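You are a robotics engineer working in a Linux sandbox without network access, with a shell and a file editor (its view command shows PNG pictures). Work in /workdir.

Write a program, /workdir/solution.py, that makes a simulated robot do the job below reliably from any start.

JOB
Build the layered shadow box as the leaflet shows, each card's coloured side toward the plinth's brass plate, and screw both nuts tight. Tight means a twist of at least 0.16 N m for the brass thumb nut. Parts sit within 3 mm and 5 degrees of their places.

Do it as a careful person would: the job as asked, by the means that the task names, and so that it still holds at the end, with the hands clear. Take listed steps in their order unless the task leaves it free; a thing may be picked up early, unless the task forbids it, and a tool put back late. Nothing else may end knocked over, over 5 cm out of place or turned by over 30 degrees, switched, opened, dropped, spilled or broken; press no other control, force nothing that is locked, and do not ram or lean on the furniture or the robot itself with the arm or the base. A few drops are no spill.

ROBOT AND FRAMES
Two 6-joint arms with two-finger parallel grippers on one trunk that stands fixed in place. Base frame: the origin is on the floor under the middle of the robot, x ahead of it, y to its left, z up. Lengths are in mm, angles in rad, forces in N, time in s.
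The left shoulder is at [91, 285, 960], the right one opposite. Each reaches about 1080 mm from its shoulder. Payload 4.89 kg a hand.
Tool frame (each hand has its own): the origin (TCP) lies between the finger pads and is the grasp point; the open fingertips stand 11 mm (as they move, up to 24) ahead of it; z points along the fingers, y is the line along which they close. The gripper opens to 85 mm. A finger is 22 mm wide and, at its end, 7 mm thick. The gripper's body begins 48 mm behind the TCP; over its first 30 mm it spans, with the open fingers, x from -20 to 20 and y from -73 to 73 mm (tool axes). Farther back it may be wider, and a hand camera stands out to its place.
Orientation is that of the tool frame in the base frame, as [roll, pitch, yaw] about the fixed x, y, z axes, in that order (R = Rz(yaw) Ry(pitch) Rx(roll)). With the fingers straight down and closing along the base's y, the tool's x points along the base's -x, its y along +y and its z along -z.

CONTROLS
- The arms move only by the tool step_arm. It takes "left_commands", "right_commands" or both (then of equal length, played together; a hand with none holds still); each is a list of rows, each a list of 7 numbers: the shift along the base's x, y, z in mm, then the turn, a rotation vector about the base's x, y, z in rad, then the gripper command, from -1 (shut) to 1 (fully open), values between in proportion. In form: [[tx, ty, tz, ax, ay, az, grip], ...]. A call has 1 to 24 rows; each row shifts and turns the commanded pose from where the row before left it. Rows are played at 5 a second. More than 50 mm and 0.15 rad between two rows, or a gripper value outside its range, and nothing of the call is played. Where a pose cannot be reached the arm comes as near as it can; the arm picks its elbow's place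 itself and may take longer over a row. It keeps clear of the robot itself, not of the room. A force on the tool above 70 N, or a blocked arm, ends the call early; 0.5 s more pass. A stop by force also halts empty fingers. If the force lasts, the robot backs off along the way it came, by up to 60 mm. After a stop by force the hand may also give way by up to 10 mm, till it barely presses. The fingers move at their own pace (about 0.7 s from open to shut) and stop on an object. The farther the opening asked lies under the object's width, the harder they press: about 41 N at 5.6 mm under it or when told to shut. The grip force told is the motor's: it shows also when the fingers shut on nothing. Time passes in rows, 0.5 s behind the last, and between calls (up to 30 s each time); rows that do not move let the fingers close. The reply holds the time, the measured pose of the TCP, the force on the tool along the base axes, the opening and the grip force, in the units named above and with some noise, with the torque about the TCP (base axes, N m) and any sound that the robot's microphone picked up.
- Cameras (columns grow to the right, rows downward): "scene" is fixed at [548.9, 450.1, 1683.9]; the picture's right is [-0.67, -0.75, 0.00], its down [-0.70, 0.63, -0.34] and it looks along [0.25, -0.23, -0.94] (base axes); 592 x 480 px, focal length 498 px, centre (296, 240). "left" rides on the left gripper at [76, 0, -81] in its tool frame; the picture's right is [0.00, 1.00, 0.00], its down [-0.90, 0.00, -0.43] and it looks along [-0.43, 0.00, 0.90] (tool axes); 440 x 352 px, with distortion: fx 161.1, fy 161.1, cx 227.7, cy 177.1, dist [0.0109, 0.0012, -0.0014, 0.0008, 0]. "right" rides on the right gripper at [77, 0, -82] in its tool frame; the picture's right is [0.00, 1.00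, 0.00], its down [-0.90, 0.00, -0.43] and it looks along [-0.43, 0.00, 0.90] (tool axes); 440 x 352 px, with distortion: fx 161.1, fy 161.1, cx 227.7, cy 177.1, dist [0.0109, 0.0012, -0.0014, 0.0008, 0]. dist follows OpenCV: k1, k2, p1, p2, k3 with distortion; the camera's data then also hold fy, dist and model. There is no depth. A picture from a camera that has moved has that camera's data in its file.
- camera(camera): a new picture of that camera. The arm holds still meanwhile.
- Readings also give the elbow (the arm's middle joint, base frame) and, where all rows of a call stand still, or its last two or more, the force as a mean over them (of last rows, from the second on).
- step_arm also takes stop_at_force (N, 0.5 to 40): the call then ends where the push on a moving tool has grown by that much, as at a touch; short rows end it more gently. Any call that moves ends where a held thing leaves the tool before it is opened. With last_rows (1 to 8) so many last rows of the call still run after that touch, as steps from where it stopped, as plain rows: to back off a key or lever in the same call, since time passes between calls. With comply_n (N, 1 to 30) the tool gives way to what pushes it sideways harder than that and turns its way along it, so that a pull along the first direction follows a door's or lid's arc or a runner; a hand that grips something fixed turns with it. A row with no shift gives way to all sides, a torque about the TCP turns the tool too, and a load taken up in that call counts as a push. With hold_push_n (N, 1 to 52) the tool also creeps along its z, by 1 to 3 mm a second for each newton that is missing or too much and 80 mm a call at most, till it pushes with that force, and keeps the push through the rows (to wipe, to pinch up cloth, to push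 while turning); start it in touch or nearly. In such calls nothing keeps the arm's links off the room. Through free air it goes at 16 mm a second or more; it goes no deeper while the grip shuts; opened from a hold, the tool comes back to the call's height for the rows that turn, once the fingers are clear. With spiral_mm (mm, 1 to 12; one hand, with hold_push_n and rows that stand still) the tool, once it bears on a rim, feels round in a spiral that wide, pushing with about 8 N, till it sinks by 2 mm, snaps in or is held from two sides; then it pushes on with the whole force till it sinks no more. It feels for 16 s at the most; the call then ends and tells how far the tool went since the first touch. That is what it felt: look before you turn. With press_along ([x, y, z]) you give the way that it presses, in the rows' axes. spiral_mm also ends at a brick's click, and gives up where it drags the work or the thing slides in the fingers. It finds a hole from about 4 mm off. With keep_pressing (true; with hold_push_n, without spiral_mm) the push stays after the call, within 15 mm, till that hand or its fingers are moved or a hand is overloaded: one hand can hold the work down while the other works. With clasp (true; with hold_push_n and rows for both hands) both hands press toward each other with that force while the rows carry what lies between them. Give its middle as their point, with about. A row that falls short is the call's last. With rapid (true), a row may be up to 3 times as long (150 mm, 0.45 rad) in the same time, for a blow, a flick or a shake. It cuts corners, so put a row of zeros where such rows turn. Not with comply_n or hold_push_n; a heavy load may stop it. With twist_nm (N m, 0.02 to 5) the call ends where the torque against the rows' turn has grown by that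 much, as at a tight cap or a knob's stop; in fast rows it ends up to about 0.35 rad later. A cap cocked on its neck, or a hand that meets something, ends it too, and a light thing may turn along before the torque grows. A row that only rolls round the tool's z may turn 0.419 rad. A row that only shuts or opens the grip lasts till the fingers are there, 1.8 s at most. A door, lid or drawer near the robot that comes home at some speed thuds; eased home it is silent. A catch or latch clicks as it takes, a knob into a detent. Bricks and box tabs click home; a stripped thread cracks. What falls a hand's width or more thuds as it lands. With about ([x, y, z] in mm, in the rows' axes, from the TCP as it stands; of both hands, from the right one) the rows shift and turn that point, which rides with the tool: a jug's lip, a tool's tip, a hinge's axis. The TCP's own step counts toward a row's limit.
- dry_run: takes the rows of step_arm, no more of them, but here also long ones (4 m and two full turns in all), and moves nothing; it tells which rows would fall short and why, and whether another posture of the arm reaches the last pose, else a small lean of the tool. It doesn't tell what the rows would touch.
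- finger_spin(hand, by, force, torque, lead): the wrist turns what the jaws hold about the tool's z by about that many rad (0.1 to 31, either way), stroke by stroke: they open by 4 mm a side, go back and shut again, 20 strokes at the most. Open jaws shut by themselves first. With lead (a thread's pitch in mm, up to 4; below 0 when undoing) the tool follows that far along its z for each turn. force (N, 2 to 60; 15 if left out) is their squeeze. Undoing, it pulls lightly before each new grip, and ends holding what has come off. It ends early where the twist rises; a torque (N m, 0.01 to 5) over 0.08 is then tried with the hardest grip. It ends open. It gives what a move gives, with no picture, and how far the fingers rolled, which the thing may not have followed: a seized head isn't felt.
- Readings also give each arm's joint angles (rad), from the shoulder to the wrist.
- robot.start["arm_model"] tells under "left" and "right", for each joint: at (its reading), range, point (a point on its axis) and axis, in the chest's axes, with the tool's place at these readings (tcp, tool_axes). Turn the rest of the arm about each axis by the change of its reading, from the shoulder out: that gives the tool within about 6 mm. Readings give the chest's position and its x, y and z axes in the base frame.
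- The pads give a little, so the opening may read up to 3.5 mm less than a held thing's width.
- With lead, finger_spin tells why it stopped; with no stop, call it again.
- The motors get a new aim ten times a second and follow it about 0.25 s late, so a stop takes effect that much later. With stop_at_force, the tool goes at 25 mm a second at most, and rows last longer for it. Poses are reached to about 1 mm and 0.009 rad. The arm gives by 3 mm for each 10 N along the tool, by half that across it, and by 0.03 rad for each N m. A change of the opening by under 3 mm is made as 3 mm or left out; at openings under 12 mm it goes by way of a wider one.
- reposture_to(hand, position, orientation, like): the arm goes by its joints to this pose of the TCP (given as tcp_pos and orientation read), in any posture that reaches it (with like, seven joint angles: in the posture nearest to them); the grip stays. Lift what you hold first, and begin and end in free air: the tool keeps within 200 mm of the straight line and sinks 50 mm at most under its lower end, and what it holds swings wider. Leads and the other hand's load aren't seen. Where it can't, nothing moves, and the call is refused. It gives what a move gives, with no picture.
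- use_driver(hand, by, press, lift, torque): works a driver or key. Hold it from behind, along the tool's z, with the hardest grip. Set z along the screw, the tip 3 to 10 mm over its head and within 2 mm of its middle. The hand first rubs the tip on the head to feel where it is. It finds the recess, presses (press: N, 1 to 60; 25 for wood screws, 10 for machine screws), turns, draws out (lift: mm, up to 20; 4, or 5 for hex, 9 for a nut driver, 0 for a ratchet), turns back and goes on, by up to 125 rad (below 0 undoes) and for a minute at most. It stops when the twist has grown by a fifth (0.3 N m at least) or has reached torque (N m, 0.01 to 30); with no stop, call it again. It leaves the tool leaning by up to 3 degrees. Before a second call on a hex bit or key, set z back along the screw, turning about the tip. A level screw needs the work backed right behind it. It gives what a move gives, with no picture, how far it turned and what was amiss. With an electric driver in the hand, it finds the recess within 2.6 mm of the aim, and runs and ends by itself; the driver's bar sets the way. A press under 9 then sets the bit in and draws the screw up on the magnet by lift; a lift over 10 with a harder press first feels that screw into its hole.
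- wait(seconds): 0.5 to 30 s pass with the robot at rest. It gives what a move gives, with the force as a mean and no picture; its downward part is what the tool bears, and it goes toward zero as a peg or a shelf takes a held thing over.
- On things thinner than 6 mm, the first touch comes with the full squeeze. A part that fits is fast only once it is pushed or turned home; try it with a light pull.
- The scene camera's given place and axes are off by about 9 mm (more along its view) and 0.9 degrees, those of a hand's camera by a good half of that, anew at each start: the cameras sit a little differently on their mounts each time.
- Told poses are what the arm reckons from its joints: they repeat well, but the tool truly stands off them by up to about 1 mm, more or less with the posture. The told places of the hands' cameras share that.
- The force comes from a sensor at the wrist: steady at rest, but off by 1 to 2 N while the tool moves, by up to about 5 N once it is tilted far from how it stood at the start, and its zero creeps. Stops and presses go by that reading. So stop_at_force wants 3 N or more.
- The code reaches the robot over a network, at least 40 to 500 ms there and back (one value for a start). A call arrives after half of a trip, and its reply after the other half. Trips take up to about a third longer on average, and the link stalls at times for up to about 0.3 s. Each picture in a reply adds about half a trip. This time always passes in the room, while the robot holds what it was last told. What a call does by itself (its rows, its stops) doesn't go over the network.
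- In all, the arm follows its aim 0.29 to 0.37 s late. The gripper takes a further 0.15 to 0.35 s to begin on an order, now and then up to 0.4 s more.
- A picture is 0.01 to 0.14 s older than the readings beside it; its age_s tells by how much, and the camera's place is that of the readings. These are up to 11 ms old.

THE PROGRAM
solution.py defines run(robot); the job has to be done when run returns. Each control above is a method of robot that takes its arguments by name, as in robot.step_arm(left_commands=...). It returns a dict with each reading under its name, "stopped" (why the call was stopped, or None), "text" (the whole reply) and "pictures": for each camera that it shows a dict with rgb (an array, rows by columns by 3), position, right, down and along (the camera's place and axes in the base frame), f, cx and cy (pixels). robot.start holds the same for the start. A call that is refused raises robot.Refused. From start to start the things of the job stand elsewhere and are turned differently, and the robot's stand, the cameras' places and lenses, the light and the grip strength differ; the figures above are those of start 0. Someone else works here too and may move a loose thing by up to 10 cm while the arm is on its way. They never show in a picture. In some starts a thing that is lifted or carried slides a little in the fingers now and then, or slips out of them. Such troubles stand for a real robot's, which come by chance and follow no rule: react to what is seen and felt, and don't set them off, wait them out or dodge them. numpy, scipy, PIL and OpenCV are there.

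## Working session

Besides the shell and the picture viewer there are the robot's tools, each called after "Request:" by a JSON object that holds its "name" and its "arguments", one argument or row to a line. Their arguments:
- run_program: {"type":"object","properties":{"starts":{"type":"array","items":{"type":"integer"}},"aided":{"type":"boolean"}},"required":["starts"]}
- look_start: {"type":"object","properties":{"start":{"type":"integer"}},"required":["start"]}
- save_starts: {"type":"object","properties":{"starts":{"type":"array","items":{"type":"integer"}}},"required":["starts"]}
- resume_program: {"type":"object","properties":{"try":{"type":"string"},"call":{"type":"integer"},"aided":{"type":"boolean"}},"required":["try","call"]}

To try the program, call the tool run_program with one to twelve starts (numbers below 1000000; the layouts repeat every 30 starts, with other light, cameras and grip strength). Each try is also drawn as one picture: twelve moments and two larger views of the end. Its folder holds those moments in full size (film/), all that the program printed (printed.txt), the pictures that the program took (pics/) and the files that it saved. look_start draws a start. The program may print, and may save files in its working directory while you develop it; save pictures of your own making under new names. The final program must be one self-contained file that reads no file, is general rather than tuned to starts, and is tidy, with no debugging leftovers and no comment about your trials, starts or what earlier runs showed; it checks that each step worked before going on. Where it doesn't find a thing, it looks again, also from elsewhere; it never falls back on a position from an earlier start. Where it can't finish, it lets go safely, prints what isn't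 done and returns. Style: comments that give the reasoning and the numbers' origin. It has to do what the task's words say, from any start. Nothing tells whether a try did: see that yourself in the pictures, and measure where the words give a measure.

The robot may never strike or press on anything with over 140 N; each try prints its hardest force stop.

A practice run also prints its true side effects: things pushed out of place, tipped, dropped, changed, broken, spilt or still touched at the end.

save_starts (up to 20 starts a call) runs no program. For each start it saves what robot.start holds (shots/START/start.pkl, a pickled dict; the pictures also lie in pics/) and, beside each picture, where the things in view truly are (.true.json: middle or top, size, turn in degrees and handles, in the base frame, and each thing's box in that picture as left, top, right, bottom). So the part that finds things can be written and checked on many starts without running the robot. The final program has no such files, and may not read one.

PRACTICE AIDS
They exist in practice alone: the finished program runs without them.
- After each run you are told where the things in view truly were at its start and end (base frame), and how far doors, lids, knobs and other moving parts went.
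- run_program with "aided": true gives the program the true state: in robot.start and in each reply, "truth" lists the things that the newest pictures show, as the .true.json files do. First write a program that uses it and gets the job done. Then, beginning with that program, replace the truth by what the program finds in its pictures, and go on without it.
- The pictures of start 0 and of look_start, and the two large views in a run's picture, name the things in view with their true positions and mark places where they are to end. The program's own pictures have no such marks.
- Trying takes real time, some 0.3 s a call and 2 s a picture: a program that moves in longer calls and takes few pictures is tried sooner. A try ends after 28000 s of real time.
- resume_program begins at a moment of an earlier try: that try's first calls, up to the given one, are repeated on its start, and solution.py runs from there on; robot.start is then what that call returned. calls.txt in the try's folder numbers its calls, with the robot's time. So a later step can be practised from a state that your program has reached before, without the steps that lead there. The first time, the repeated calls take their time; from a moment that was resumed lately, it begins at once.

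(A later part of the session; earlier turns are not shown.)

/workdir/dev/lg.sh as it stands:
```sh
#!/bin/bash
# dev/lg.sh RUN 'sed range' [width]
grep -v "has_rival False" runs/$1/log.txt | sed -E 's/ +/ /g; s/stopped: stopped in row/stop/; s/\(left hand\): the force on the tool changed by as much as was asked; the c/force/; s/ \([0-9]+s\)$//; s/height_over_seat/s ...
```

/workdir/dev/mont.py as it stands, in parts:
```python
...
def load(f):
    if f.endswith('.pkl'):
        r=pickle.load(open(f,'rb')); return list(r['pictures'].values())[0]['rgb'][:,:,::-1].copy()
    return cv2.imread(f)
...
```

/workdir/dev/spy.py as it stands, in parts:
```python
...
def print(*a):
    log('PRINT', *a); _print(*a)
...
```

Request:
{"name": "run_program", "arguments": {
  "starts": [121,122,124,127,128,129,133,137,139,141],
  "aided": true
}}

```text
start 121: the program ran to its end; ended at 300 s after 118 calls; force stops 0; side effects: none; picture: runs/016_start121/film.png
truly, at the start (base frame, mm): weighted plinth middle [855.0, 255.0, 820.0], turned -90.0 degrees; grooved side wall middle [719.0, 73.0, 799.0], turned 180.0 degrees; grooved side wall middle [659.0, 73.0, 799.0], turned 0.0 degrees; yellow sky card middle [790.0, 437.0, 799.0], turned -90.0 degrees; pink mountain card middle [795.0, 73.0, 799.0], turned -90.0 degrees; purple hill card middle [930.0, 437.0, 799.0], turned -90.0 degrees; blue sail card middle [930.0, 73.0, 799.0], turned -90.0 degrees; green tree card middle [860.0, 437.0, 799.0], turned -90.0 degrees; black grass card middle [720.0, 437.0, 799.0], turned -90.0 degrees; clear pane middle [862.0, 73.0, 799.0], turned -90.0 degrees; crested roof middle [694.0, 255.0, 768.0], turned -90.0 degrees; brass thumb nut middle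 [828.0, 525.0, 752.0], turned 175.0 degrees; brass thumb nut middle [825.0, 381.0, 756.0], turned 149.0 degrees
truly, at the end (base frame, mm): weighted plinth middle [855.0, 255.0, 820.0], turned -90.0 degrees; grooved side wall middle [855.0, 188.0, 819.0], turned 90.0 degrees; grooved side wall middle [855.0, 322.0, 819.0], turned -90.0 degrees; yellow sky card middle [897.0, 254.0, 819.0], turned -90.0 degrees; pink mountain card middle [883.0, 255.0, 819.0], turned -90.0 degrees; purple hill card middle [930.0, 437.0, 799.0], turned -90.0 degrees; blue sail card middle [930.0, 73.0, 799.0], turned -90.0 degrees; green tree card middle [860.0, 437.0, 799.0], turned -90.0 degrees; black grass card middle [720.0, 437.0, 799.0], turned -90.0 degrees; clear pane middle [862.0, 73.0, 799.0], turned -90.0 degrees; crested roof middle [694.0, 255.0, 768.0], turned -90.0 degrees; brass thumb nut middle [825.0, 381.0, 756.0], turned 149.0 degrees; cream project board middle [790.0, 255.0, 754.0], turned -90.0 degrees
Trying again, because the right arm was stopped in row 7 (right hand): the arm was blocked; the commanded pose is now the measured one.
Trying again, because the pink card slipped out of the fingers.
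Stopped, because the pink card cannot be reached. Not fitted: pink card, purple card, blue card, green card, black card, clear pane, roof, nut, nut.

start 122: the program ran to its end; ended at 124 s after 34 calls; force stops 0; side effects: none; picture: runs/016_start122/film.png
truly, at the start (base frame, mm): weighted plinth middle [855.0, 255.0, 820.0], turned -90.0 degrees; grooved side wall middle [719.0, 73.0, 799.0], turned 180.0 degrees; grooved side wall middle [659.0, 73.0, 799.0], turned 0.0 degrees; yellow sky card middle [790.0, 437.0, 799.0], turned -90.0 degrees; pink mountain card middle [795.0, 73.0, 799.0], turned -90.0 degrees; purple hill card middle [930.0, 437.0, 799.0], turned -90.0 degrees; blue sail card middle [930.0, 73.0, 799.0], turned -90.0 degrees; green tree card middle [860.0, 437.0, 799.0], turned -90.0 degrees; black grass card middle [720.0, 437.0, 799.0], turned -90.0 degrees; clear pane middle [862.0, 73.0, 799.0], turned -90.0 degrees; crested roof middle [694.0, 255.0, 768.0], turned -90.0 degrees; brass thumb nut middle [960.0, 498.0, 756.0], turned -178.0 degrees; brass thumb nut middle [643.0, 509.0, 756.0], turned 99.0 degrees
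truly, at the end (base frame, mm): weighted plinth middle [855.0, 255.0, 820.0], turned -90.0 degrees; grooved side wall middle [719.0, 73.0, 799.0], turned 180.0 degrees; grooved side wall middle [659.0, 73.0, 799.0], turned 0.0 degrees; yellow sky card middle [790.0, 437.0, 799.0], turned -90.0 degrees; pink mountain card middle [795.0, 73.0, 799.0], turned -90.0 degrees; purple hill card middle [930.0, 437.0, 799.0], turned -90.0 degrees; blue sail card middle [930.0, 73.0, 799.0], turned -90.0 degrees; green tree card middle [860.0, 437.0, 799.0], turned -90.0 degrees; black grass card middle [720.0, 437.0, 799.0], turned -90.0 degrees; clear pane middle [862.0, 73.0, 799.0], turned -90.0 degrees; crested roof middle [694.0, 255.0, 768.0], turned -90.0 degrees; brass thumb nut middle [960.0, 498.0, 756.0], turned -178.0 degrees; brass thumb nut middle [643.0, 509.0, 756.0], turned 99.0 degrees; cream project board middle [790.0, 255.0, 754.0], turned -90.0 degrees
Stopped, because the nut is nowhere to be seen. Not fitted: all parts.

start 124: the program ran to its end; ended at 116 s after 43 calls; force stops 0; side effects: none; picture: runs/016_start124/film.png
truly, at the start (base frame, mm): weighted plinth middle [855.0, 255.0, 820.0], turned -90.0 degrees; grooved side wall middle [719.0, 73.0, 799.0], turned 180.0 degrees; grooved side wall middle [659.0, 73.0, 799.0], turned 0.0 degrees; yellow sky card middle [790.0, 437.0, 799.0], turned -90.0 degrees; pink mountain card middle [795.0, 73.0, 799.0], turned -90.0 degrees; purple hill card middle [930.0, 437.0, 799.0], turned -90.0 degrees; blue sail card middle [930.0, 73.0, 799.0], turned -90.0 degrees; green tree card middle [860.0, 437.0, 799.0], turned -90.0 degrees; black grass card middle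 [720.0, 437.0, 799.0], turned -90.0 degrees; clear pane middle [862.0, 73.0, 799.0], turned -90.0 degrees; crested roof middle [694.0, 255.0, 768.0], turned -90.0 degrees; brass thumb nut middle [818.0, 557.0, 747.0], turned 111.0 degrees; brass thumb nut middle [601.0, 510.0, 749.0], turned 160.0 degrees; cream project board middle [790.0, 255.0, 754.0], turned -90.0 degrees
truly, at the end (base frame, mm): weighted plinth middle [890.0, 290.0, 820.0], turned -134.0 degrees; grooved side wall middle [719.0, 73.0, 799.0], turned 180.0 degrees; grooved side wall middle [937.0, 339.0, 819.0], turned -134.0 degrees; yellow sky card middle [790.0, 437.0, 799.0], turned -90.0 degrees; pink mountain card middle [795.0, 73.0, 799.0], turned -90.0 degrees; purple hill card middle [926.0, 441.0, 799.0], turned -90.0 degrees; blue sail card middle [930.0, 73.0, 799.0], turned -90.0 degrees; green tree card middle [859.0, 439.0, 799.0], turned -90.0 degrees; black grass card middle [720.0, 437.0, 799.0], turned -90.0 degrees; clear pane middle [862.0, 73.0, 799.0], turned -90.0 degrees; crested roof middle [694.0, 255.0, 768.0], turned -90.0 degrees; brass thumb nut middle [818.0, 557.0, 747.0], turned 111.0 degrees; cream project board middle [790.0, 255.0, 754.0], turned -90.0 degrees
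Trying again, because the wall slipped out of the fingers.
Stopped, because the left arm was stopped in row 6 (left hand): the held thing left the tool; the commanded pose is now the measured one. Not fitted: wall, wall, yellow card, pink card, purple card, blue card, green card, black card, clear pane, roof, nut, nut.

start 127: the program ran to its end; ended at 793 s after 357 calls; force stops 0; side effects: none; picture: runs/016_start127/film.png
truly, at the start (base frame, mm): weighted plinth middle [855.0, 255.0, 820.0], turned -90.0 degrees; grooved side wall middle [719.0, 73.0, 799.0], turned 180.0 degrees; grooved side wall middle [659.0, 73.0, 799.0], turned 0.0 degrees; yellow sky card middle [790.0, 437.0, 799.0], turned -90.0 degrees; pink mountain card middle [795.0, 73.0, 799.0], turned -90.0 degrees; purple hill card middle [930.0, 437.0, 799.0], turned -90.0 degrees; blue sail card middle [930.0, 73.0, 799.0], turned -90.0 degrees; green tree card middle [860.0, 437.0, 799.0], turned -90.0 degrees; black grass card middle [720.0, 437.0, 799.0], turned -90.0 degrees; clear pane middle [862.0, 73.0, 799.0], turned -90.0 degrees; crested roof middle [694.0, 255.0, 768.0], turned -90.0 degrees; brass thumb nut middle [647.0, 523.0, 747.0], turned 152.0 degrees; brass thumb nut middle [894.0, 442.0, 756.0], turned 12.0 degrees; cream project board middle [790.0, 255.0, 754.0], turned -90.0 degrees
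truly, at the end (base frame, mm): weighted plinth middle [855.0, 255.0, 820.0], turned -90.0 degrees; grooved side wall middle [855.0, 188.0, 819.0], turned 90.0 degrees; grooved side wall middle [855.0, 322.0, 819.0], turned -90.0 degrees; yellow sky card middle [897.0, 255.0, 819.0], turned -90.0 degrees; pink mountain card middle [884.0, 254.0, 819.0], turned -90.0 degrees; purple hill card middle [870.0, 255.0, 819.0], turned -90.0 degrees; blue sail card middle [856.0, 254.0, 819.0], turned -90.0 degrees; green tree card middle [841.0, 255.0, 819.0], turned -90.0 degrees; black grass card middle [828.0, 256.0, 819.0], turned -90.0 degrees; clear pane middle [814.0, 256.0, 819.0], turned -90.0 degrees; crested roof middle [856.0, 255.0, 889.0], turned 90.0 degrees; brass thumb nut middle [647.0, 523.0, 747.0], turned 152.0 degrees; brass thumb nut middle [894.0, 442.0, 756.0], turned 12.0 degrees; cream project board middle [790.0, 255.0, 754.0], turned -90.0 degrees
Trying again, because the blue card does not go into its grooves.
Trying again, because the blue card does not go into its grooves.
Trying again, because the blue card does not go into its grooves.
Trying again, because the blue card does not go into its grooves.
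Trying again, because the blue card does not go into its grooves.
Trying again, because the right arm was stopped in row 7 (right hand): the arm was blocked; the commanded pose is now the measured one.
Stopped, because the plinth is nowhere to be seen. Not fitted: nut, nut.

start 128: the program ran to its end; ended at 670 s after 288 calls; force stops 0; side effects: none; picture: runs/016_start128/film.png
truly, at the start (base frame, mm): weighted plinth middle [855.0, 305.0, 820.0], turned -90.0 degrees; grooved side wall middle [719.0, 123.0, 799.0], turned -180.0 degrees; grooved side wall middle [659.0, 123.0, 799.0], turned 0.0 degrees; yellow sky card middle [790.0, 487.0, 799.0], turned -90.0 degrees; pink mountain card middle [795.0, 123.0, 799.0], turned -90.0 degrees; purple hill card middle [930.0, 487.0, 799.0], turned -90.0 degrees; blue sail card middle [930.0, 123.0, 799.0], turned -90.0 degrees; green tree card middle [860.0, 487.0, 799.0], turned -90.0 degrees; black grass card middle [720.0, 487.0, 799.0], turned -90.0 degrees; clear pane middle [862.0, 123.0, 799.0], turned -90.0 degrees; crested roof middle [694.0, 305.0, 768.0], turned -90.0 degrees; brass thumb nut middle [753.0, 538.0, 756.0], turned 154.0 degrees; brass thumb nut middle [600.0, 396.0, 750.0], turned 165.0 degrees
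truly, at the end (base frame, mm): weighted plinth middle [855.0, 305.0, 820.0], turned -90.0 degrees; grooved side wall middle [855.0, 238.0, 819.0], turned 89.0 degrees; grooved side wall middle [856.0, 372.0, 819.0], turned -90.0 degrees; yellow sky card middle [897.0, 304.0, 819.0], turned -90.0 degrees; pink mountain card middle [883.0, 304.0, 819.0], turned -91.0 degrees; purple hill card middle [870.0, 306.0, 819.0], turned -91.0 degrees; blue sail card middle [856.0, 304.0, 819.0], turned -90.0 degrees; green tree card middle [841.0, 305.0, 819.0], turned -91.0 degrees; black grass card middle [827.0, 306.0, 819.0], turned -90.0 degrees; clear pane middle [813.0, 305.0, 819.0], turned -91.0 degrees; crested roof middle [856.0, 305.0, 891.0], turned -91.0 degrees; brass thumb nut middle [753.0, 538.0, 756.0], turned 154.0 degrees; brass thumb nut middle [661.0, 322.0, 756.0], turned -123.0 degrees; cream project board middle [790.0, 305.0, 754.0], turned -90.0 degrees
Trying again, because the nut slipped out of the fingers.
Stopped, because the plinth is nowhere to be seen. Not fitted: nut, nut.

start 129: the program ran to its end; ended at 321 s after 196 calls; force stops 0; side effects: none; picture: runs/016_start129/film.png
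truly, at the start (base frame, mm): weighted plinth middle [905.0, 305.0, 820.0], turned -90.0 degrees; grooved side wall middle [769.0, 123.0, 799.0], turned 180.0 degrees; grooved side wall middle [709.0, 123.0, 799.0], turned 0.0 degrees; yellow sky card middle [840.0, 487.0, 799.0], turned -90.0 degrees; pink mountain card middle [845.0, 123.0, 799.0], turned -90.0 degrees; purple hill card middle [980.0, 487.0, 799.0], turned -90.0 degrees; blue sail card middle [980.0, 123.0, 799.0], turned -90.0 degrees; green tree card middle [910.0, 487.0, 799.0], turned -90.0 degrees; black grass card middle [770.0, 487.0, 799.0], turned -90.0 degrees; clear pane middle [912.0, 123.0, 799.0], turned -90.0 degrees; crested roof middle [744.0, 305.0, 768.0], turned -90.0 degrees; brass thumb nut middle [948.0, 514.0, 756.0], turned 10.0 degrees; brass thumb nut middle [727.0, 516.0, 756.0], turned 81.0 degrees
truly, at the end (base frame, mm): weighted plinth middle [876.0, 305.0, 820.0], turned -88.0 degrees; grooved side wall middle [879.0, 238.0, 819.0], turned 92.0 degrees; grooved side wall middle [873.0, 371.0, 819.0], turned -88.0 degrees; yellow sky card middle [843.0, 484.0, 799.0], turned -90.0 degrees; pink mountain card middle [845.0, 123.0, 799.0], turned -90.0 degrees; purple hill card middle [980.0, 487.0, 799.0], turned -90.0 degrees; blue sail card middle [980.0, 123.0, 799.0], turned -90.0 degrees; green tree card middle [910.0, 487.0, 799.0], turned -90.0 degrees; black grass card middle [770.0, 487.0, 799.0], turned -90.0 degrees; clear pane middle [912.0, 123.0, 799.0], turned -90.0 degrees; crested roof middle [744.0, 305.0, 768.0], turned -90.0 degrees; brass thumb nut middle [948.0, 514.0, 756.0], turned 10.0 degrees; brass thumb nut middle [727.0, 516.0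, 756.0], turned 81.0 degrees; cream project board middle [840.0, 305.0, 754.0], turned -90.0 degrees
Trying again, because the yellow card does not come to rest over its place.
Trying again, because the yellow card does not come to rest over its place.
Trying again, because the yellow card does not come to rest over its place.
Trying again, because the yellow card does not come to rest over its place.
Trying again, because the yellow card does not come to rest over its place.
Trying again, because the yellow card does not come to rest over its place.
Stopped, because six attempts with the yellow card have failed. Not fitted: yellow card, pink card, purple card, blue card, green card, black card, clear pane, roof, nut, nut.

start 133: the program ran to its end; ended at 529 s after 277 calls; force stops 0; side effects: none; picture: runs/016_start133/film.png
truly, at the start (base frame, mm): weighted plinth middle [838.0, 320.0, 820.0], turned 86.0 degrees; grooved side wall middle [719.0, 123.0, 799.0], turned 180.0 degrees; grooved side wall middle [659.0, 123.0, 799.0], turned 0.0 degrees; yellow sky card middle [790.0, 487.0, 799.0], turned -90.0 degrees; pink mountain card middle [795.0, 123.0, 799.0], turned -90.0 degrees; purple hill card middle [930.0, 487.0, 799.0], turned -90.0 degrees; blue sail card middle [930.0, 123.0, 799.0], turned -90.0 degrees; green tree card middle [860.0, 487.0, 799.0], turned -90.0 degrees; black grass card middle [720.0, 487.0, 799.0], turned -90.0 degrees; clear pane middle [862.0, 123.0, 799.0], turned -90.0 degrees; crested roof middle [694.0, 305.0, 768.0], turned -90.0 degrees; brass thumb nut middle [624.0, 534.0, 756.0], turned -155.0 degrees; brass thumb nut middle [687.0, 549.0, 756.0], turned 141.0 degrees
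truly, at the end (base frame, mm): weighted plinth middle [838.0, 320.0, 820.0], turned 86.0 degrees; grooved side wall middle [834.0, 253.0, 819.0], turned 86.0 degrees; grooved side wall middle [843.0, 387.0, 819.0], turned -94.0 degrees; yellow sky card middle [797.0, 322.0, 819.0], turned 86.0 degrees; pink mountain card middle [811.0, 321.0, 819.0], turned 86.0 degrees; purple hill card middle [825.0, 320.0, 819.0], turned 86.0 degrees; blue sail card middle [839.0, 320.0, 819.0], turned 86.0 degrees; green tree card middle [852.0, 319.0, 819.0], turned 86.0 degrees; black grass card middle [866.0, 318.0, 819.0], turned 86.0 degrees; clear pane middle [803.0, 123.0, 766.0], turned -89.0 degrees; crested roof middle [694.0, 305.0, 768.0], turned -90.0 degrees; brass thumb nut middle [624.0, 534.0, 756.0], turned -155.0 degrees; brass thumb nut middle [687.0, 549.0, 756.0], turned 141.0 degrees; cream project board middle [790.0, 305.0, 754.0], turned -90.0 degrees
Trying again, because the clear pane does not come to rest over its place.
Trying again, because the clear pane does not come to rest over its place.
Trying again, because the clear pane does not come to rest over its place.
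Trying again, because the clear pane does not come to rest over its place.
Trying again, because no free way for the left arm.
Trying again, because no free way for the left arm.
Stopped, because six attempts with the clear pane have failed. Not fitted: clear pane, roof, nut, nut.

start 137: the program ran to its end; ended at 777 s after 281 calls; force stops 0; side effects: none; picture: runs/016_start137/film.png
truly, at the start (base frame, mm): weighted plinth middle [853.0, 259.0, 820.0], turned -90.0 degrees; grooved side wall middle [717.0, 77.0, 799.0], turned -180.0 degrees; grooved side wall middle [657.0, 77.0, 799.0], turned 0.0 degrees; yellow sky card middle [788.0, 441.0, 799.0], turned -90.0 degrees; pink mountain card middle [793.0, 77.0, 799.0], turned -90.0 degrees; purple hill card middle [928.0, 442.0, 799.0], turned -90.0 degrees; blue sail card middle [928.0, 78.0, 799.0], turned -90.0 degrees; green tree card middle [858.0, 441.0, 799.0], turned -90.0 degrees; black grass card middle [718.0, 441.0, 799.0], turned -90.0 degrees; clear pane middle [860.0, 77.0, 799.0], turned -90.0 degrees; crested roof middle [685.0, 214.0, 768.0], turned -176.0 degrees; brass thumb nut middle [947.0, 553.0, 747.0], turned 22.0 degrees; brass thumb nut middle [613.0, 318.0, 756.0], turned 60.0 degrees
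truly, at the end (base frame, mm): weighted plinth middle [859.0, 266.0, 820.0], turned -89.0 degrees; grooved side wall middle [861.0, 199.0, 819.0], turned 91.0 degrees; grooved side wall middle [858.0, 333.0, 819.0], turned -89.0 degrees; yellow sky card middle [902.0, 266.0, 819.0], turned -89.0 degrees; pink mountain card middle [887.0, 267.0, 819.0], turned -89.0 degrees; purple hill card middle [874.0, 267.0, 819.0], turned -89.0 degrees; blue sail card middle [860.0, 266.0, 819.0], turned -89.0 degrees; green tree card middle [846.0, 267.0, 819.0], turned -89.0 degrees; black grass card middle [832.0, 266.0, 819.0], turned -89.0 degrees; clear pane middle [818.0, 265.0, 819.0], turned -89.0 degrees; crested roof middle [860.0, 267.0, 889.0], turned -89.0 degrees; brass thumb nut middle [947.0, 553.0, 747.0], turned 22.0 degrees; brass thumb nut middle [858.0, 336.0, 885.0], turned 43.0 degrees; cream project board middle [788.0, 259.0, 754.0], turned -90.0 degrees
Stopped, because the plinth is nowhere to be seen. Not fitted: nut.

start 139: the program ran to its end; ended at 463 s after 188 calls; force stops 0; side effects: none; picture: runs/016_start139/film.png
truly, at the start (base frame, mm): weighted plinth middle [855.0, 355.0, 820.0], turned -90.0 degrees; grooved side wall middle [719.0, 173.0, 799.0], turned 180.0 degrees; grooved side wall middle [659.0, 173.0, 799.0], turned 0.0 degrees; yellow sky card middle [790.0, 537.0, 799.0], turned -90.0 degrees; pink mountain card middle [795.0, 173.0, 799.0], turned -90.0 degrees; purple hill card middle [930.0, 537.0, 799.0], turned -90.0 degrees; blue sail card middle [930.0, 173.0, 799.0], turned -90.0 degrees; green tree card middle [860.0, 537.0, 799.0], turned -90.0 degrees; black grass card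 middle [720.0, 537.0, 799.0], turned -90.0 degrees; clear pane middle [862.0, 173.0, 799.0], turned -90.0 degrees; crested roof middle [694.0, 355.0, 768.0], turned -90.0 degrees; brass thumb nut middle [682.0, 505.0, 756.0], turned 76.0 degrees; brass thumb nut middle [602.0, 549.0, 751.0], turned -105.0 degrees; cream project board middle [790.0, 355.0, 754.0], turned -90.0 degrees
truly, at the end (base frame, mm): weighted plinth middle [855.0, 355.0, 820.0], turned -90.0 degrees; grooved side wall middle [855.0, 288.0, 819.0], turned 90.0 degrees; grooved side wall middle [855.0, 422.0, 819.0], turned -90.0 degrees; yellow sky card middle [897.0, 355.0, 819.0], turned -90.0 degrees; pink mountain card middle [883.0, 355.0, 819.0], turned -90.0 degrees; purple hill card middle [869.0, 355.0, 819.0], turned -90.0 degrees; blue sail card middle [855.0, 354.0, 819.0], turned -90.0 degrees; green tree card middle [802.0, 535.0, 766.0], turned -92.0 degrees; black grass card middle [720.0, 537.0, 799.0], turned -90.0 degrees; clear pane middle [862.0, 173.0, 799.0], turned -90.0 degrees; crested roof middle [694.0, 355.0, 768.0], turned -90.0 degrees; brass thumb nut middle [682.0, 505.0, 756.0], turned 76.0 degrees; brass thumb nut middle [601.0, 549.0, 751.0], turned -105.0 degrees; cream project board middle [790.0, 355.0, 754.0], turned -90.0 degrees
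truly, parts that move: red hole punch knob slides from 0 (shut) to 12 (open) mm: -0 at the start, -0 to -0 on the way, -0 at the end
Trying again, because the pink card slipped out of the fingers.
Trying again, because the green card slipped out of the fingers.
Stopped, because the green card is nowhere to be seen. Not fitted: green card, black card, clear pane, roof, nut, nut.

start 141: the program ran to its end; ended at 333 s after 163 calls; force stops 0; side effects: none; picture: runs/016_start141/film.png
truly, at the start (base frame, mm): weighted plinth middle [855.0, 255.0, 820.0], turned -90.0 degrees; grooved side wall middle [719.0, 73.0, 799.0], turned 180.0 degrees; grooved side wall middle [659.0, 73.0, 799.0], turned 0.0 degrees; yellow sky card middle [790.0, 437.0, 799.0], turned -90.0 degrees; pink mountain card middle [795.0, 73.0, 799.0], turned -90.0 degrees; purple hill card middle [930.0, 437.0, 799.0], turned -90.0 degrees; blue sail card middle [930.0, 73.0, 799.0], turned -90.0 degrees; green tree card middle [860.0, 437.0, 799.0], turned -90.0 degrees; black grass card middle [720.0, 437.0, 799.0], turned -90.0 degrees; clear pane middle [862.0, 73.0, 799.0], turned -90.0 degrees; crested roof middle [694.0, 255.0, 768.0], turned -90.0 degrees; brass thumb nut middle [957.0, 411.0, 756.0], turned 178.0 degrees; brass thumb nut middle [690.0, 378.0, 756.0], turned -4.0 degrees
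truly, at the end (base frame, mm): weighted plinth middle [855.0, 255.0, 820.0], turned -90.0 degrees; grooved side wall middle [855.0, 188.0, 819.0], turned 90.0 degrees; grooved side wall middle [855.0, 322.0, 819.0], turned -90.0 degrees; yellow sky card middle [897.0, 255.0, 819.0], turned -90.0 degrees; pink mountain card middle [883.0, 254.0, 819.0], turned -90.0 degrees; purple hill card middle [869.0, 256.0, 819.0], turned -90.0 degrees; blue sail card middle [930.0, 73.0, 799.0], turned -90.0 degrees; green tree card middle [860.0, 437.0, 799.0], turned -90.0 degrees; black grass card middle [720.0, 437.0, 799.0], turned -90.0 degrees; clear pane middle [862.0, 73.0, 799.0], turned -90.0 degrees; crested roof middle [694.0, 255.0, 768.0], turned -90.0 degrees; brass thumb nut middle [957.0, 411.0, 756.0], turned 178.0 degrees; brass thumb nut middle [690.0, 378.0, 756.0], turned -4.0 degrees; cream project board middle [790.0, 255.0, 754.0], turned -90.0 degrees
Trying again, because the right arm was stopped in row 7 (right hand): the arm was blocked; the commanded pose is now the measured one.
Trying again, because the pink card does not go into its grooves.
Trying again, because the right arm was stopped in row 8 (right hand): the arm was blocked; the commanded pose is now the measured one.
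Trying again, because the right arm was stopped in row 9 (right hand): the arm was blocked; the commanded pose is now the measured one.
Stopped, because the purple card cannot be reached. Not fitted: blue card, green card, black card, clear pane, roof, nut, nut.
```

```bash
cd /workdir; dev/lg.sh 016_start121 '17,60p' 170; echo ======; dev/lg.sh 016_start141 '17,60p' 170
```

```text
t=169 #15 check_load wall [855.2 187.4 956.1] yaw 89.5 tilt 0.5 | err [0.2 0.4 0.1] yaw 90.0 tilt 1 sup 0.63
t=185 #16 seat -0.2 wall [854.9 188.1 819.5] yaw 89.8 tilt 0.0 | err [-0.1 1.1 0.5] yaw 90.0 tilt 0 sup 0.71
t=193 #17 calibrate_right sup 0.60
t=200 #18 confirm True yellow card [789.6 436.5 799. ] yaw -90.0 tilt 0.3 | err [-0.4 -0.5 -0. ] yaw -90.0 tilt 0 sup 0.70
 t=222.5 stop 7 (right hand): the arm was blocked; the commanded pose is now the measured tcp [616.2 232.1 813. ]
t=222 #18 check_load raised yellow card [896.7 255. 935.7] yaw -90.2 tilt 0.3 | err [ 106.7 -182. 136.7] yaw -90.0 tilt 0 sup 0.70
PRINT Trying again, because the right arm was stopped in row 7 (right hand): the arm was blocked; the commanded pose is now the measured one.
t=228 #20 check_load yellow card [896.4 255.3 936.6] yaw -90.2 tilt 0.0 | err [-0.6 0.3 0.6] yaw -90.0 tilt 0 sup 0.62
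t=246 #22 seat 0.3 yellow card [896.6 254.3 819. ] yaw -90.4 tilt 0.0 | err [-0.4 0.3 0. ] yaw -90.0 tilt 0 sup 0.61
t=251 #23 confirm True pink card [794.6 72.7 799. ] yaw -90.0 tilt 0.2 | err [-0.4 -0.3 -0. ] yaw -90.0 tilt 0 sup 0.48
t=273 #25 check_load pink card [882. 254.3 935.9] yaw -90.2 tilt 0.5 | err [ 0. -0.7 -0.1] yaw -90.0 tilt 0 sup 0.60
 t=283.7 stop 11 (left hand): the held thing left the tool; the commanded pose is now the tcp [882.3 254.6 941.3]
PRINT Trying again, because the pink card slipped out of the fingers.
t=291 #27 find_again pink card [882.6 254.1 799. ] yaw -90.3 tilt 0.5 | err [ -0.4 -0.9 -20. ] yaw -90.0 tilt 0 sup 0.38
PRINT Stopped, because the pink card cannot be reached. Not fitted: pink card, purple card, blue card, green card, black card, clear pane, roof, nut, nut.
======
t=100 #13 confirm True wall [658.9 73. 799.5] yaw -0.1 tilt 0.0 | err [-0.1 0. 0.5] yaw 0.0 tilt 0 sup 0.80
t=114 #14 check_load wall [855.3 322.2 957.4] yaw -89.9 tilt 0.7 | err [0.3 0.2 0.4] yaw -90.0 tilt 1 sup 0.61
t=130 #15 seat 0.1 wall [855.8 322.6 819.5] yaw -90.1 tilt 0.0 | err [0.8 0.6 0.5] yaw -90.0 tilt 0 sup 0.71
t=135 #16 confirm True wall [719. 72.7 799.5] yaw 179.9 tilt 0.0 | err [-0. -0.3 0.5] yaw 180.0 tilt 0 sup 0.75
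t=149 #17 check_load wall [855.4 188.7 956.5] yaw 90.1 tilt 0.1 | err [ 0.4 -0.3 0.5] yaw 90.0 tilt 1 sup 0.58
 t=153.1 stop 9 force tcp [855.6 188.2 970.5]
t=163 #17 feel_for_rod wall [854.6 187.9 844.9] yaw 89.7 tilt 1.1 | err [ -0.4 -1.1 -111.1] yaw 90.0 tilt 1 sup 0.00
t=168 #18 seat 0.1 wall [855.5 189.5 819.5] yaw 90.0 tilt 0.0 | err [0.5 1.5 0.5] yaw 90.0 tilt 0 sup 0.60
t=174 #19 calibrate_right sup 0.56
t=181 #20 confirm True yellow card [790.8 437.2 799. ] yaw -90.0 tilt 0.3 | err [ 0.8 0.2 -0. ] yaw -90.0 tilt 0 sup 0.52
 t=196.8 stop 7 (right hand): the arm was blocked; the commanded pose is now the measured tcp [601.2 240.9 798. ]
t=197 #20 check_load raised yellow card [897.7 256.6 935.4] yaw -90.0 tilt 0.3 | err [ 107.7 -180.4 136.4] yaw -90.0 tilt 0 sup 0.52
PRINT Trying again, because the right arm was stopped in row 7 (right hand): the arm was blocked; the commanded pose is now the measured one.
t=202 #22 check_load yellow card [898. 256.8 936.5] yaw -90.0 tilt 0.4 | err [1. 0.8 0.5] yaw -90.0 tilt 0 sup 0.67
t=219 #24 seat 0.0 yellow card [897.7 255. 819. ] yaw -90.0 tilt 0.0 | err [ 0.7 -0. -0. ] yaw -90.0 tilt 0 sup 0.65
t=223 #25 confirm True pink card [795.5 73. 799. ] yaw -90.0 tilt 0.5 | err [ 0.5 -0. -0. ] yaw -90.0 tilt 0 sup 0.52
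t=240 #27 check_load pink card [884.2 255.6 936.8] yaw -90.4 tilt 0.6 | err [ 1.2 0.6 -0.2] yaw -90.0 tilt 0 sup 0.54
PRINT Trying again, because the pink card does not go into its grooves.
 t=259.9 stop 8 (right hand): the arm was blocked; the commanded pose is now the measured tcp [564.6 268.7 924.2]
t=260 #27 check_load raised pink card [884.6 255.2 936.4] yaw -90.0 tilt 0.2 | err [ 1.6 0.2 -0.6] yaw -90.0 tilt 0 sup 0.54
PRINT Trying again, because the right arm was stopped in row 8 (right hand): the arm was blocked; the commanded pose is now the measured one.
t=264 #29 check_load pink card [883.8 256. 936.6] yaw -89.9 tilt 0.2 | err [0.8 1. 0.6] yaw -90.0 tilt 1 sup 0.58
t=279 #31 seat 0.3 pink card [884. 255.1 819. ] yaw -90.1 tilt 0.0 | err [ 1. 1.1 -0. ] yaw -90.0 tilt 0 sup 0.46
t=282 #32 confirm True purple card [931. 436.8 799. ] yaw -90.0 tilt 0.5 | err [ 1. -0.2 -0. ] yaw -90.0 tilt 0 sup 0.58
t=296 #34 check_load purple card [870.6 256.1 936.2] yaw -90.0 tilt 0.7 | err [0.6 0.1 0.2] yaw -90.0 tilt 0 sup 0.57
 t=314.2 stop 9 (right hand): the arm was blocked; the commanded pose is now the measured tcp [547.1 290.3 784. ]
t=314 #34 seat raised purple card [869.8 255. 819. ] yaw -90.2 tilt 0.0 | err [ -0.2 -1. -117. ] yaw -90.0 tilt 0 sup 0.57
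PRINT Trying again, because the right arm was stopped in row 9 (right hand): the arm was blocked; the commanded pose is now the measured one.
t=323 #36 find_again plinth [855.9 254.7 819.5] yaw -90.1 tilt 0.0 | err [ 0.9 -0.3 -0.5] yaw -90.0 tilt 0 sup 0.38
PRINT Stopped, because the purple card cannot be reached. Not fitted: blue card, green card, black card, clear pane, roof, nut, nut.
```

View /workdir/runs/016_start141/film.png

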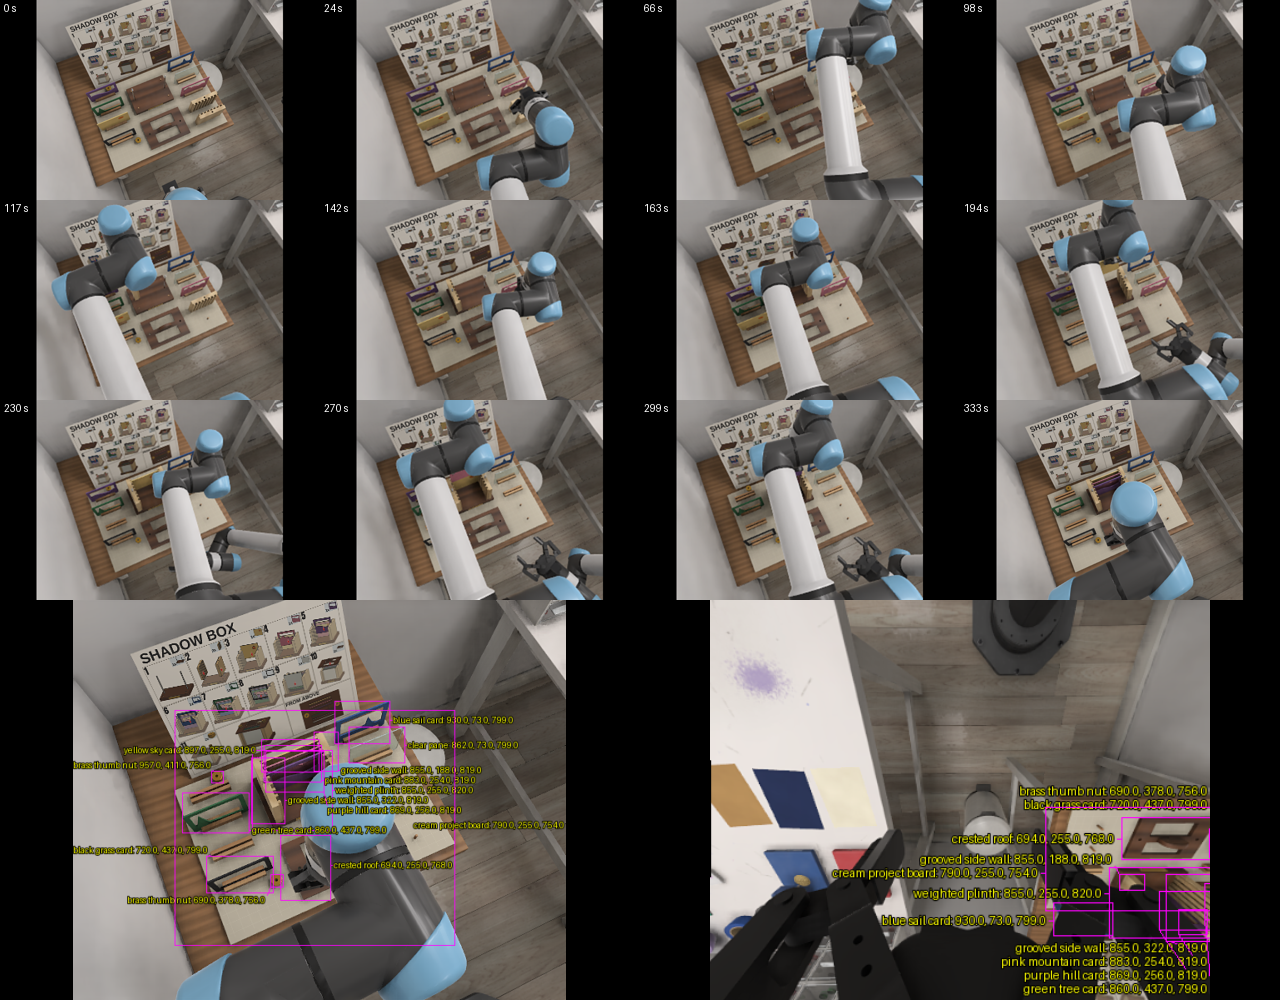

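```bash
cd /workdir && python - <<'EOF'
import pickle,glob,numpy as np
np.set_printoptions(precision=2,suppress=True,linewidth=200)
for r in('016_start141','016_start121','016_start139','015_start108'):
    print(r)
    for f in sorted(glob.glob(f'runs/{r}/*right.pkl'))[:7]:
        s=pickle.load(open(f,'rb'))['state']; print('  ',f.split('/')[-1][:12],s['t'],s['right_tcp_pos'],np.array(s['right_orientation']),np.array(s['right_joint angles']))
EOF
grep -n "right" runs/016_start141/calls.txt | cut -c1-200 | head -20
```

```text
016_start141
   019_watch_ri 174.3 [601.5, 153.5, 865.5] [ 2.23 -1.43  1.33] [0.74 1.13 0.   1.58 4.18 1.89 3.06]
   021_watch_ri 202.2 [529.4, 145.2, 862.3] [ 1.71 -1.48  1.83] [0.83 1.14 0.   1.67 4.37 2.01 3.06]
   023_watch_ri 219.3 [554.8, 277.0, 775.2] [ 1.1  -0.66  3.03] [0.67 1.69 0.   0.8  4.47 1.11 2.48]
   026_watch_ri 240.5 [600.2, 172.7, 987.4] [ 1.7  -1.48  1.83] [0.78 0.95 0.   1.56 4.07 1.98 3.06]
   028_watch_ri 264.4 [536.2, 160.8, 871.9] [ 1.48 -1.49  2.05] [0.85 1.15 0.   1.61 4.34 2.03 3.06]
   030_watch_ri 278.8 [535.9, 160.0, 870.8] [ 1.48 -1.49  2.05] [0.85 1.15 0.   1.61 4.34 2.03 3.06]
   033_watch_ri 296.0 [535.3, 159.1, 870.8] [ 1.56 -1.49  1.96] [0.85 1.15 0.   1.61 4.33 2.04 3.06]
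016_start121
   017_watch_ri 193.2 [600.8, 152.0, 865.4] [ 2.25 -1.43  1.32] [0.74 1.12 0.   1.59 4.19 1.89 3.06]
   019_watch_ri 227.9 [544.8, 157.7, 854.3] [ 1.7  -1.48  1.84] [0.83 1.18 0.   1.6  4.33 2.   3.06]
   021_watch_ri 246.3 [517.7, 145.7, 855.0] [ 1.7  -1.48  1.84] [0.85 1.16 0.   1.68 4.39 2.02 3.06]
   024_watch_ri 272.6 [541.8, 277.4, 768.6] [ 1.11 -0.66  3.02] [0.68 1.69 0.   0.83 4.49 1.13 2.46]
016_start139
   018_watch_ri 181.6 [606.2, 268.5, 856.5] [-2.91 -1.48  0.1 ] [ 0.9   1.29  0.    1.14  3.89  2.13 -3.06]
   020_watch_ri 201.2 [606.0, 268.8, 856.7] [-2.9  -1.48  0.09] [ 0.9   1.29  0.    1.14  3.89  2.13 -3.06]
   022_watch_ri 215.7 [606.1, 268.8, 856.5] [-2.9  -1.48  0.09] [ 0.9   1.29  0.    1.14  3.89  2.13 -3.06]
   028_watch_ri 251.9 [606.0, 268.7, 856.6] [-2.9  -1.48  0.09] [ 0.9   1.29  0.    1.14  3.89  2.13 -3.06]
   030_watch_ri 266.4 [606.0, 268.7, 856.5] [-2.9  -1.48  0.09] [ 0.9   1.29  0.    1.14  3.89  2.13 -3.06]
   033_watch_ri 285.3 [606.0, 268.4, 856.5] [-2.9  -1.48  0.09] [ 0.9   1.29  0.    1.14  3.89  2.13 -3.06]
   035_watch_ri 300.0 [606.0, 268.7, 856.5] [-2.9  -1.48  0.09] [ 0.9   1.29  0.    1.14  3.89  2.13 -3.06]
015_start108
   020_watch_ri 215.9 [609.2, 150.6, 865.2] [ 2.23 -1.43  1.33] [0.73 1.13 0.   1.57 4.18 1.88 3.06]
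   023_views_of 236.4 [610.3, 150.3, 865.5] [ 2.23 -1.43  1.34] [0.73 1.13 0.   1.57 4.18 1.88 3.06]
   025_views_of 250.6 [610.2, 150.5, 865.4] [ 2.23 -1.43  1.34] [0.73 1.13 0.   1.57 4.18 1.88 3.06]
   028_views_of 268.8 [610.3, 150.3, 865.4] [ 2.23 -1.43  1.34] [0.73 1.13 0.   1.57 4.18 1.88 3.06]
   030_views_of 282.6 [610.0, 150.5, 865.3] [ 2.23 -1.43  1.34] [0.73 1.13 0.   1.57 4.18 1.88 3.06]
   033_views_of 300.5 [610.0, 150.4, 865.3] [ 2.23 -1.43  1.34] [0.73 1.13 0.   1.57 4.18 1.88 3.06]
   035_views_of 310.7 [610.1, 150.5, 865.3] [ 2.23 -1.43  1.34] [0.73 1.13 0.   1.57 4.18 1.88 3.06]
```

```bash
cd /workdir && dev/lg.sh 016_start127 '1,200p' 150 | grep -n -A30 "confirm True blue" | cut -d- -f2- | head -24; echo ...; dev/lg.sh 016_start127 '1,200p' 150 | tail -26
```

```text
89.9 tilt 0.1 | err [ 0.1 0.4 -0. ] yaw -90.0 tilt 0 sup 0.40
t=340 #36 check_load blue card [856. 256.1 935.7] yaw -90.1 tilt 0.3 | err [0. 3.1 1.7] yaw -90.0 tilt 4 sup 0.51
 t=347.9 stop 6 force tcp [856.1 259.4 969.9]
PRINT Trying again, because the blue card does not go into its grooves.
t=361 #38 check_load blue card [855.3 255. 931.8] yaw -89.7 tilt 0.4 | err [-0.7 2. -2.2] yaw -90.0 tilt 4 sup 0.38
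t=369 #40 check_load blue card [856.2 255.4 938.9] yaw -90.2 tilt 0.1 | err [0.2 1.4 0.9] yaw -90.0 tilt 4 sup 0.41
 t=376.8 stop 7 force tcp [855.7 261.1 967.2]
PRINT Trying again, because the blue card does not go into its grooves.
t=390 #42 check_load blue card [855.4 255.8 933.5] yaw -89.7 tilt 1.1 | err [-0.6 1.8 -2.5] yaw -90.0 tilt 4 sup 0.40
 t=398.5 stop 8 force tcp [856.8 260.3 967.8]
PRINT Trying again, because the blue card does not go into its grooves.
t=407 #44 check_load blue card [855.6 255.2 935.5] yaw -90.2 tilt 0.7 | err [-0.4 1.2 -2.5] yaw -90.0 tilt 3 sup 0.45
 t=415.6 stop 8 force tcp [856. 261.7 965.2]
PRINT Trying again, because the blue card does not go into its grooves.
t=429 #46 check_load blue card [855.6 257.2 939.6] yaw -89.9 tilt 1.2 | err [-0.4 1.2 0.6] yaw -90.0 tilt 3 sup 0.52
t=436 #48 check_load blue card [856.1 254.9 936.8] yaw -90.4 tilt 0.5 | err [0.1 0.9 1.8] yaw -90.0 tilt 2 sup 0.51
 t=444.2 stop 6 force tcp [855.7 257.9 968.9]
PRINT Trying again, because the blue card does not go into its grooves.
t=458 #50 check_load blue card [855.7 256.5 934.2] yaw -90.4 tilt 1.4 | err [-0.3 1.5 0.2] yaw -90.0 tilt 2 sup 0.56
t=476 #52 seat 2.2 blue card [855.4 255.4 819. ] yaw -90.1 tilt 0.0 | err [-0.6 1.4 -0. ] yaw -90.0 tilt 0 sup 0.52
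t=485 #53 confirm True green card [860.7 437.5 799. ] yaw -90.0 tilt 0.4 | err [ 0.7 0.5 -0. ] yaw -90.0 tilt 0 sup 0.31
t=508 #55 check_load green card [841.7 255.9 936.1] yaw -90.1 tilt 0.0 | err [-0.3 0.9 1.1] yaw -90.0 tilt 0 sup 0.51
t=524 #57 seat 1.0 green card [842.4 255.7 819. ] yaw -90.1 tilt 0.0 | err [ 1.4 0.7 -0. ] yaw -90.0 tilt 0 sup 0.44
t=527 #58 confirm True black card [720.8 437.4 799. ] yaw -90.0 tilt 0.4 | err [ 0.8 0.4 -0. ] yaw -90.0 tilt 0 sup 0.49
...
t=527 #58 confirm True black card [720.8 437.4 799. ] yaw -90.0 tilt 0.4 | err [ 0.8 0.4 -0. ] yaw -90.0 tilt 0 sup 0.49
t=550 #60 check_load black card [827.5 256.9 935.5] yaw -90.0 tilt 0.3 | err [-0.5 0.9 0.5] yaw -90.0 tilt 0 sup 0.62
t=569 #62 seat inf black card [828.3 256.2 819. ] yaw -90.1 tilt 0.0 | err [ 0.3 0.2 -0. ] yaw -90.0 tilt 0 sup 0.25
 t=577.3 stop 23 (left hand): the force on the tool changed by as much as was asked; the tcp [828.3 256. 892.7]
t=579 #62 press_home -0.3 black card [828.3 256.2 819. ] yaw -90.1 tilt 0.0 | err [ 0.3 0.2 -0. ] yaw -90.0 tilt 0 sup 0.00
t=582 #63 confirm True clear pane [862.5 73.6 799. ] yaw -90.0 tilt 0.0 | err [ 0.5 0.6 -0. ] yaw -90.0 tilt 0 sup 0.41
t=605 #65 check_load clear pane [814.9 255.7 936.3] yaw -90.1 tilt 0.4 | err [-0.1 0.7 0.3] yaw -90.0 tilt 1 sup 0.46
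t=621 #67 seat 1.2 clear pane [814.5 256. 819. ] yaw -90.0 tilt 0.0 | err [ 0.5 0. -0. ] yaw -90.0 tilt 0 sup 0.56
t=637 #68 confirm True roof [694.4 255. 768. ] yaw 90.0 tilt 0.0 | err [0.4 0. 0. ] yaw -90.0 tilt 0 sup 0.71
t=663 #70 check_load roof [856.1 257.3 927.1] yaw -90.0 tilt 0.4 | err [0.1 1.3 1.1] yaw 90.0 tilt 0 sup 0.52
 t=683.5 stop 7 (right hand): the arm was blocked; the commanded pose is now the measured tcp [614.6 238.9 804.2]
t=684 #70 seat raised roof [856.3 256.4 889. ] yaw -90.0 tilt 0.0 | err [ 0.3 0.4 -37. ] yaw 90.0 tilt 0 sup 0.52
PRINT Trying again, because the right arm was stopped in row 7 (right hand): the arm was blocked; the commanded pose is now the measured one.
t=694 #72 match False plinth [856.3 256.4 819.5] yaw -90.0 tilt 0.0 | err [ 1.3 1.4 -0.5] yaw -90.0 tilt 0 sup 0.28
t=701 #73 match False plinth [856.3 256.4 819.5] yaw -90.0 tilt 0.0 | err [ 1.3 1.4 -0.5] yaw -90.0 tilt 0 sup 0.28
t=701 #73 match False plinth [856.3 256.4 819.5] yaw -90.0 tilt 0.0 | err [ 1.3 1.4 -0.5] yaw -90.0 tilt 0 sup 0.28
t=714 #74 match False plinth [856.3 256.4 819.5] yaw -90.0 tilt 0.0 | err [ 1.3 1.4 -0.5] yaw -90.0 tilt 0 sup 0.29
t=714 #74 match False plinth [856.3 256.4 819.5] yaw -90.0 tilt 0.0 | err [ 1.3 1.4 -0.5] yaw -90.0 tilt 0 sup 0.29
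t=714 #74 match False plinth [856.3 256.4 819.5] yaw -90.0 tilt 0.0 | err [ 1.3 1.4 -0.5] yaw -90.0 tilt 0 sup 0.29
t=739 #75 match False plinth [856.3 256.4 819.5] yaw -90.0 tilt 0.0 | err [ 1.3 1.4 -0.5] yaw -90.0 tilt 0 sup 0.29
t=739 #75 match False plinth [856.3 256.4 819.5] yaw -90.0 tilt 0.0 | err [ 1.3 1.4 -0.5] yaw -90.0 tilt 0 sup 0.29
t=760 #76 match False plinth [856.3 256.4 819.5] yaw -90.0 tilt 0.0 | err [ 1.3 1.4 -0.5] yaw -90.0 tilt 0 sup 0.29
t=772 #77 match False plinth [856.3 256.4 819.5] yaw -90.0 tilt 0.0 | err [ 1.3 1.4 -0.5] yaw -90.0 tilt 0 sup 0.29
t=785 #78 find_again raised plinth [856.3 256.4 819.5] yaw -90.0 tilt 0.0 | err [ 1.3 1.4 -0.5] yaw -90.0 tilt 0 sup 0.29
PRINT Stopped, because the plinth is nowhere to be seen. Not fitted: nut, nut.
 t=788.0 stop 2 (right hand): the arm was blocked; the commanded pose is now the measured tcp [616.7 244.2 797.4]
```

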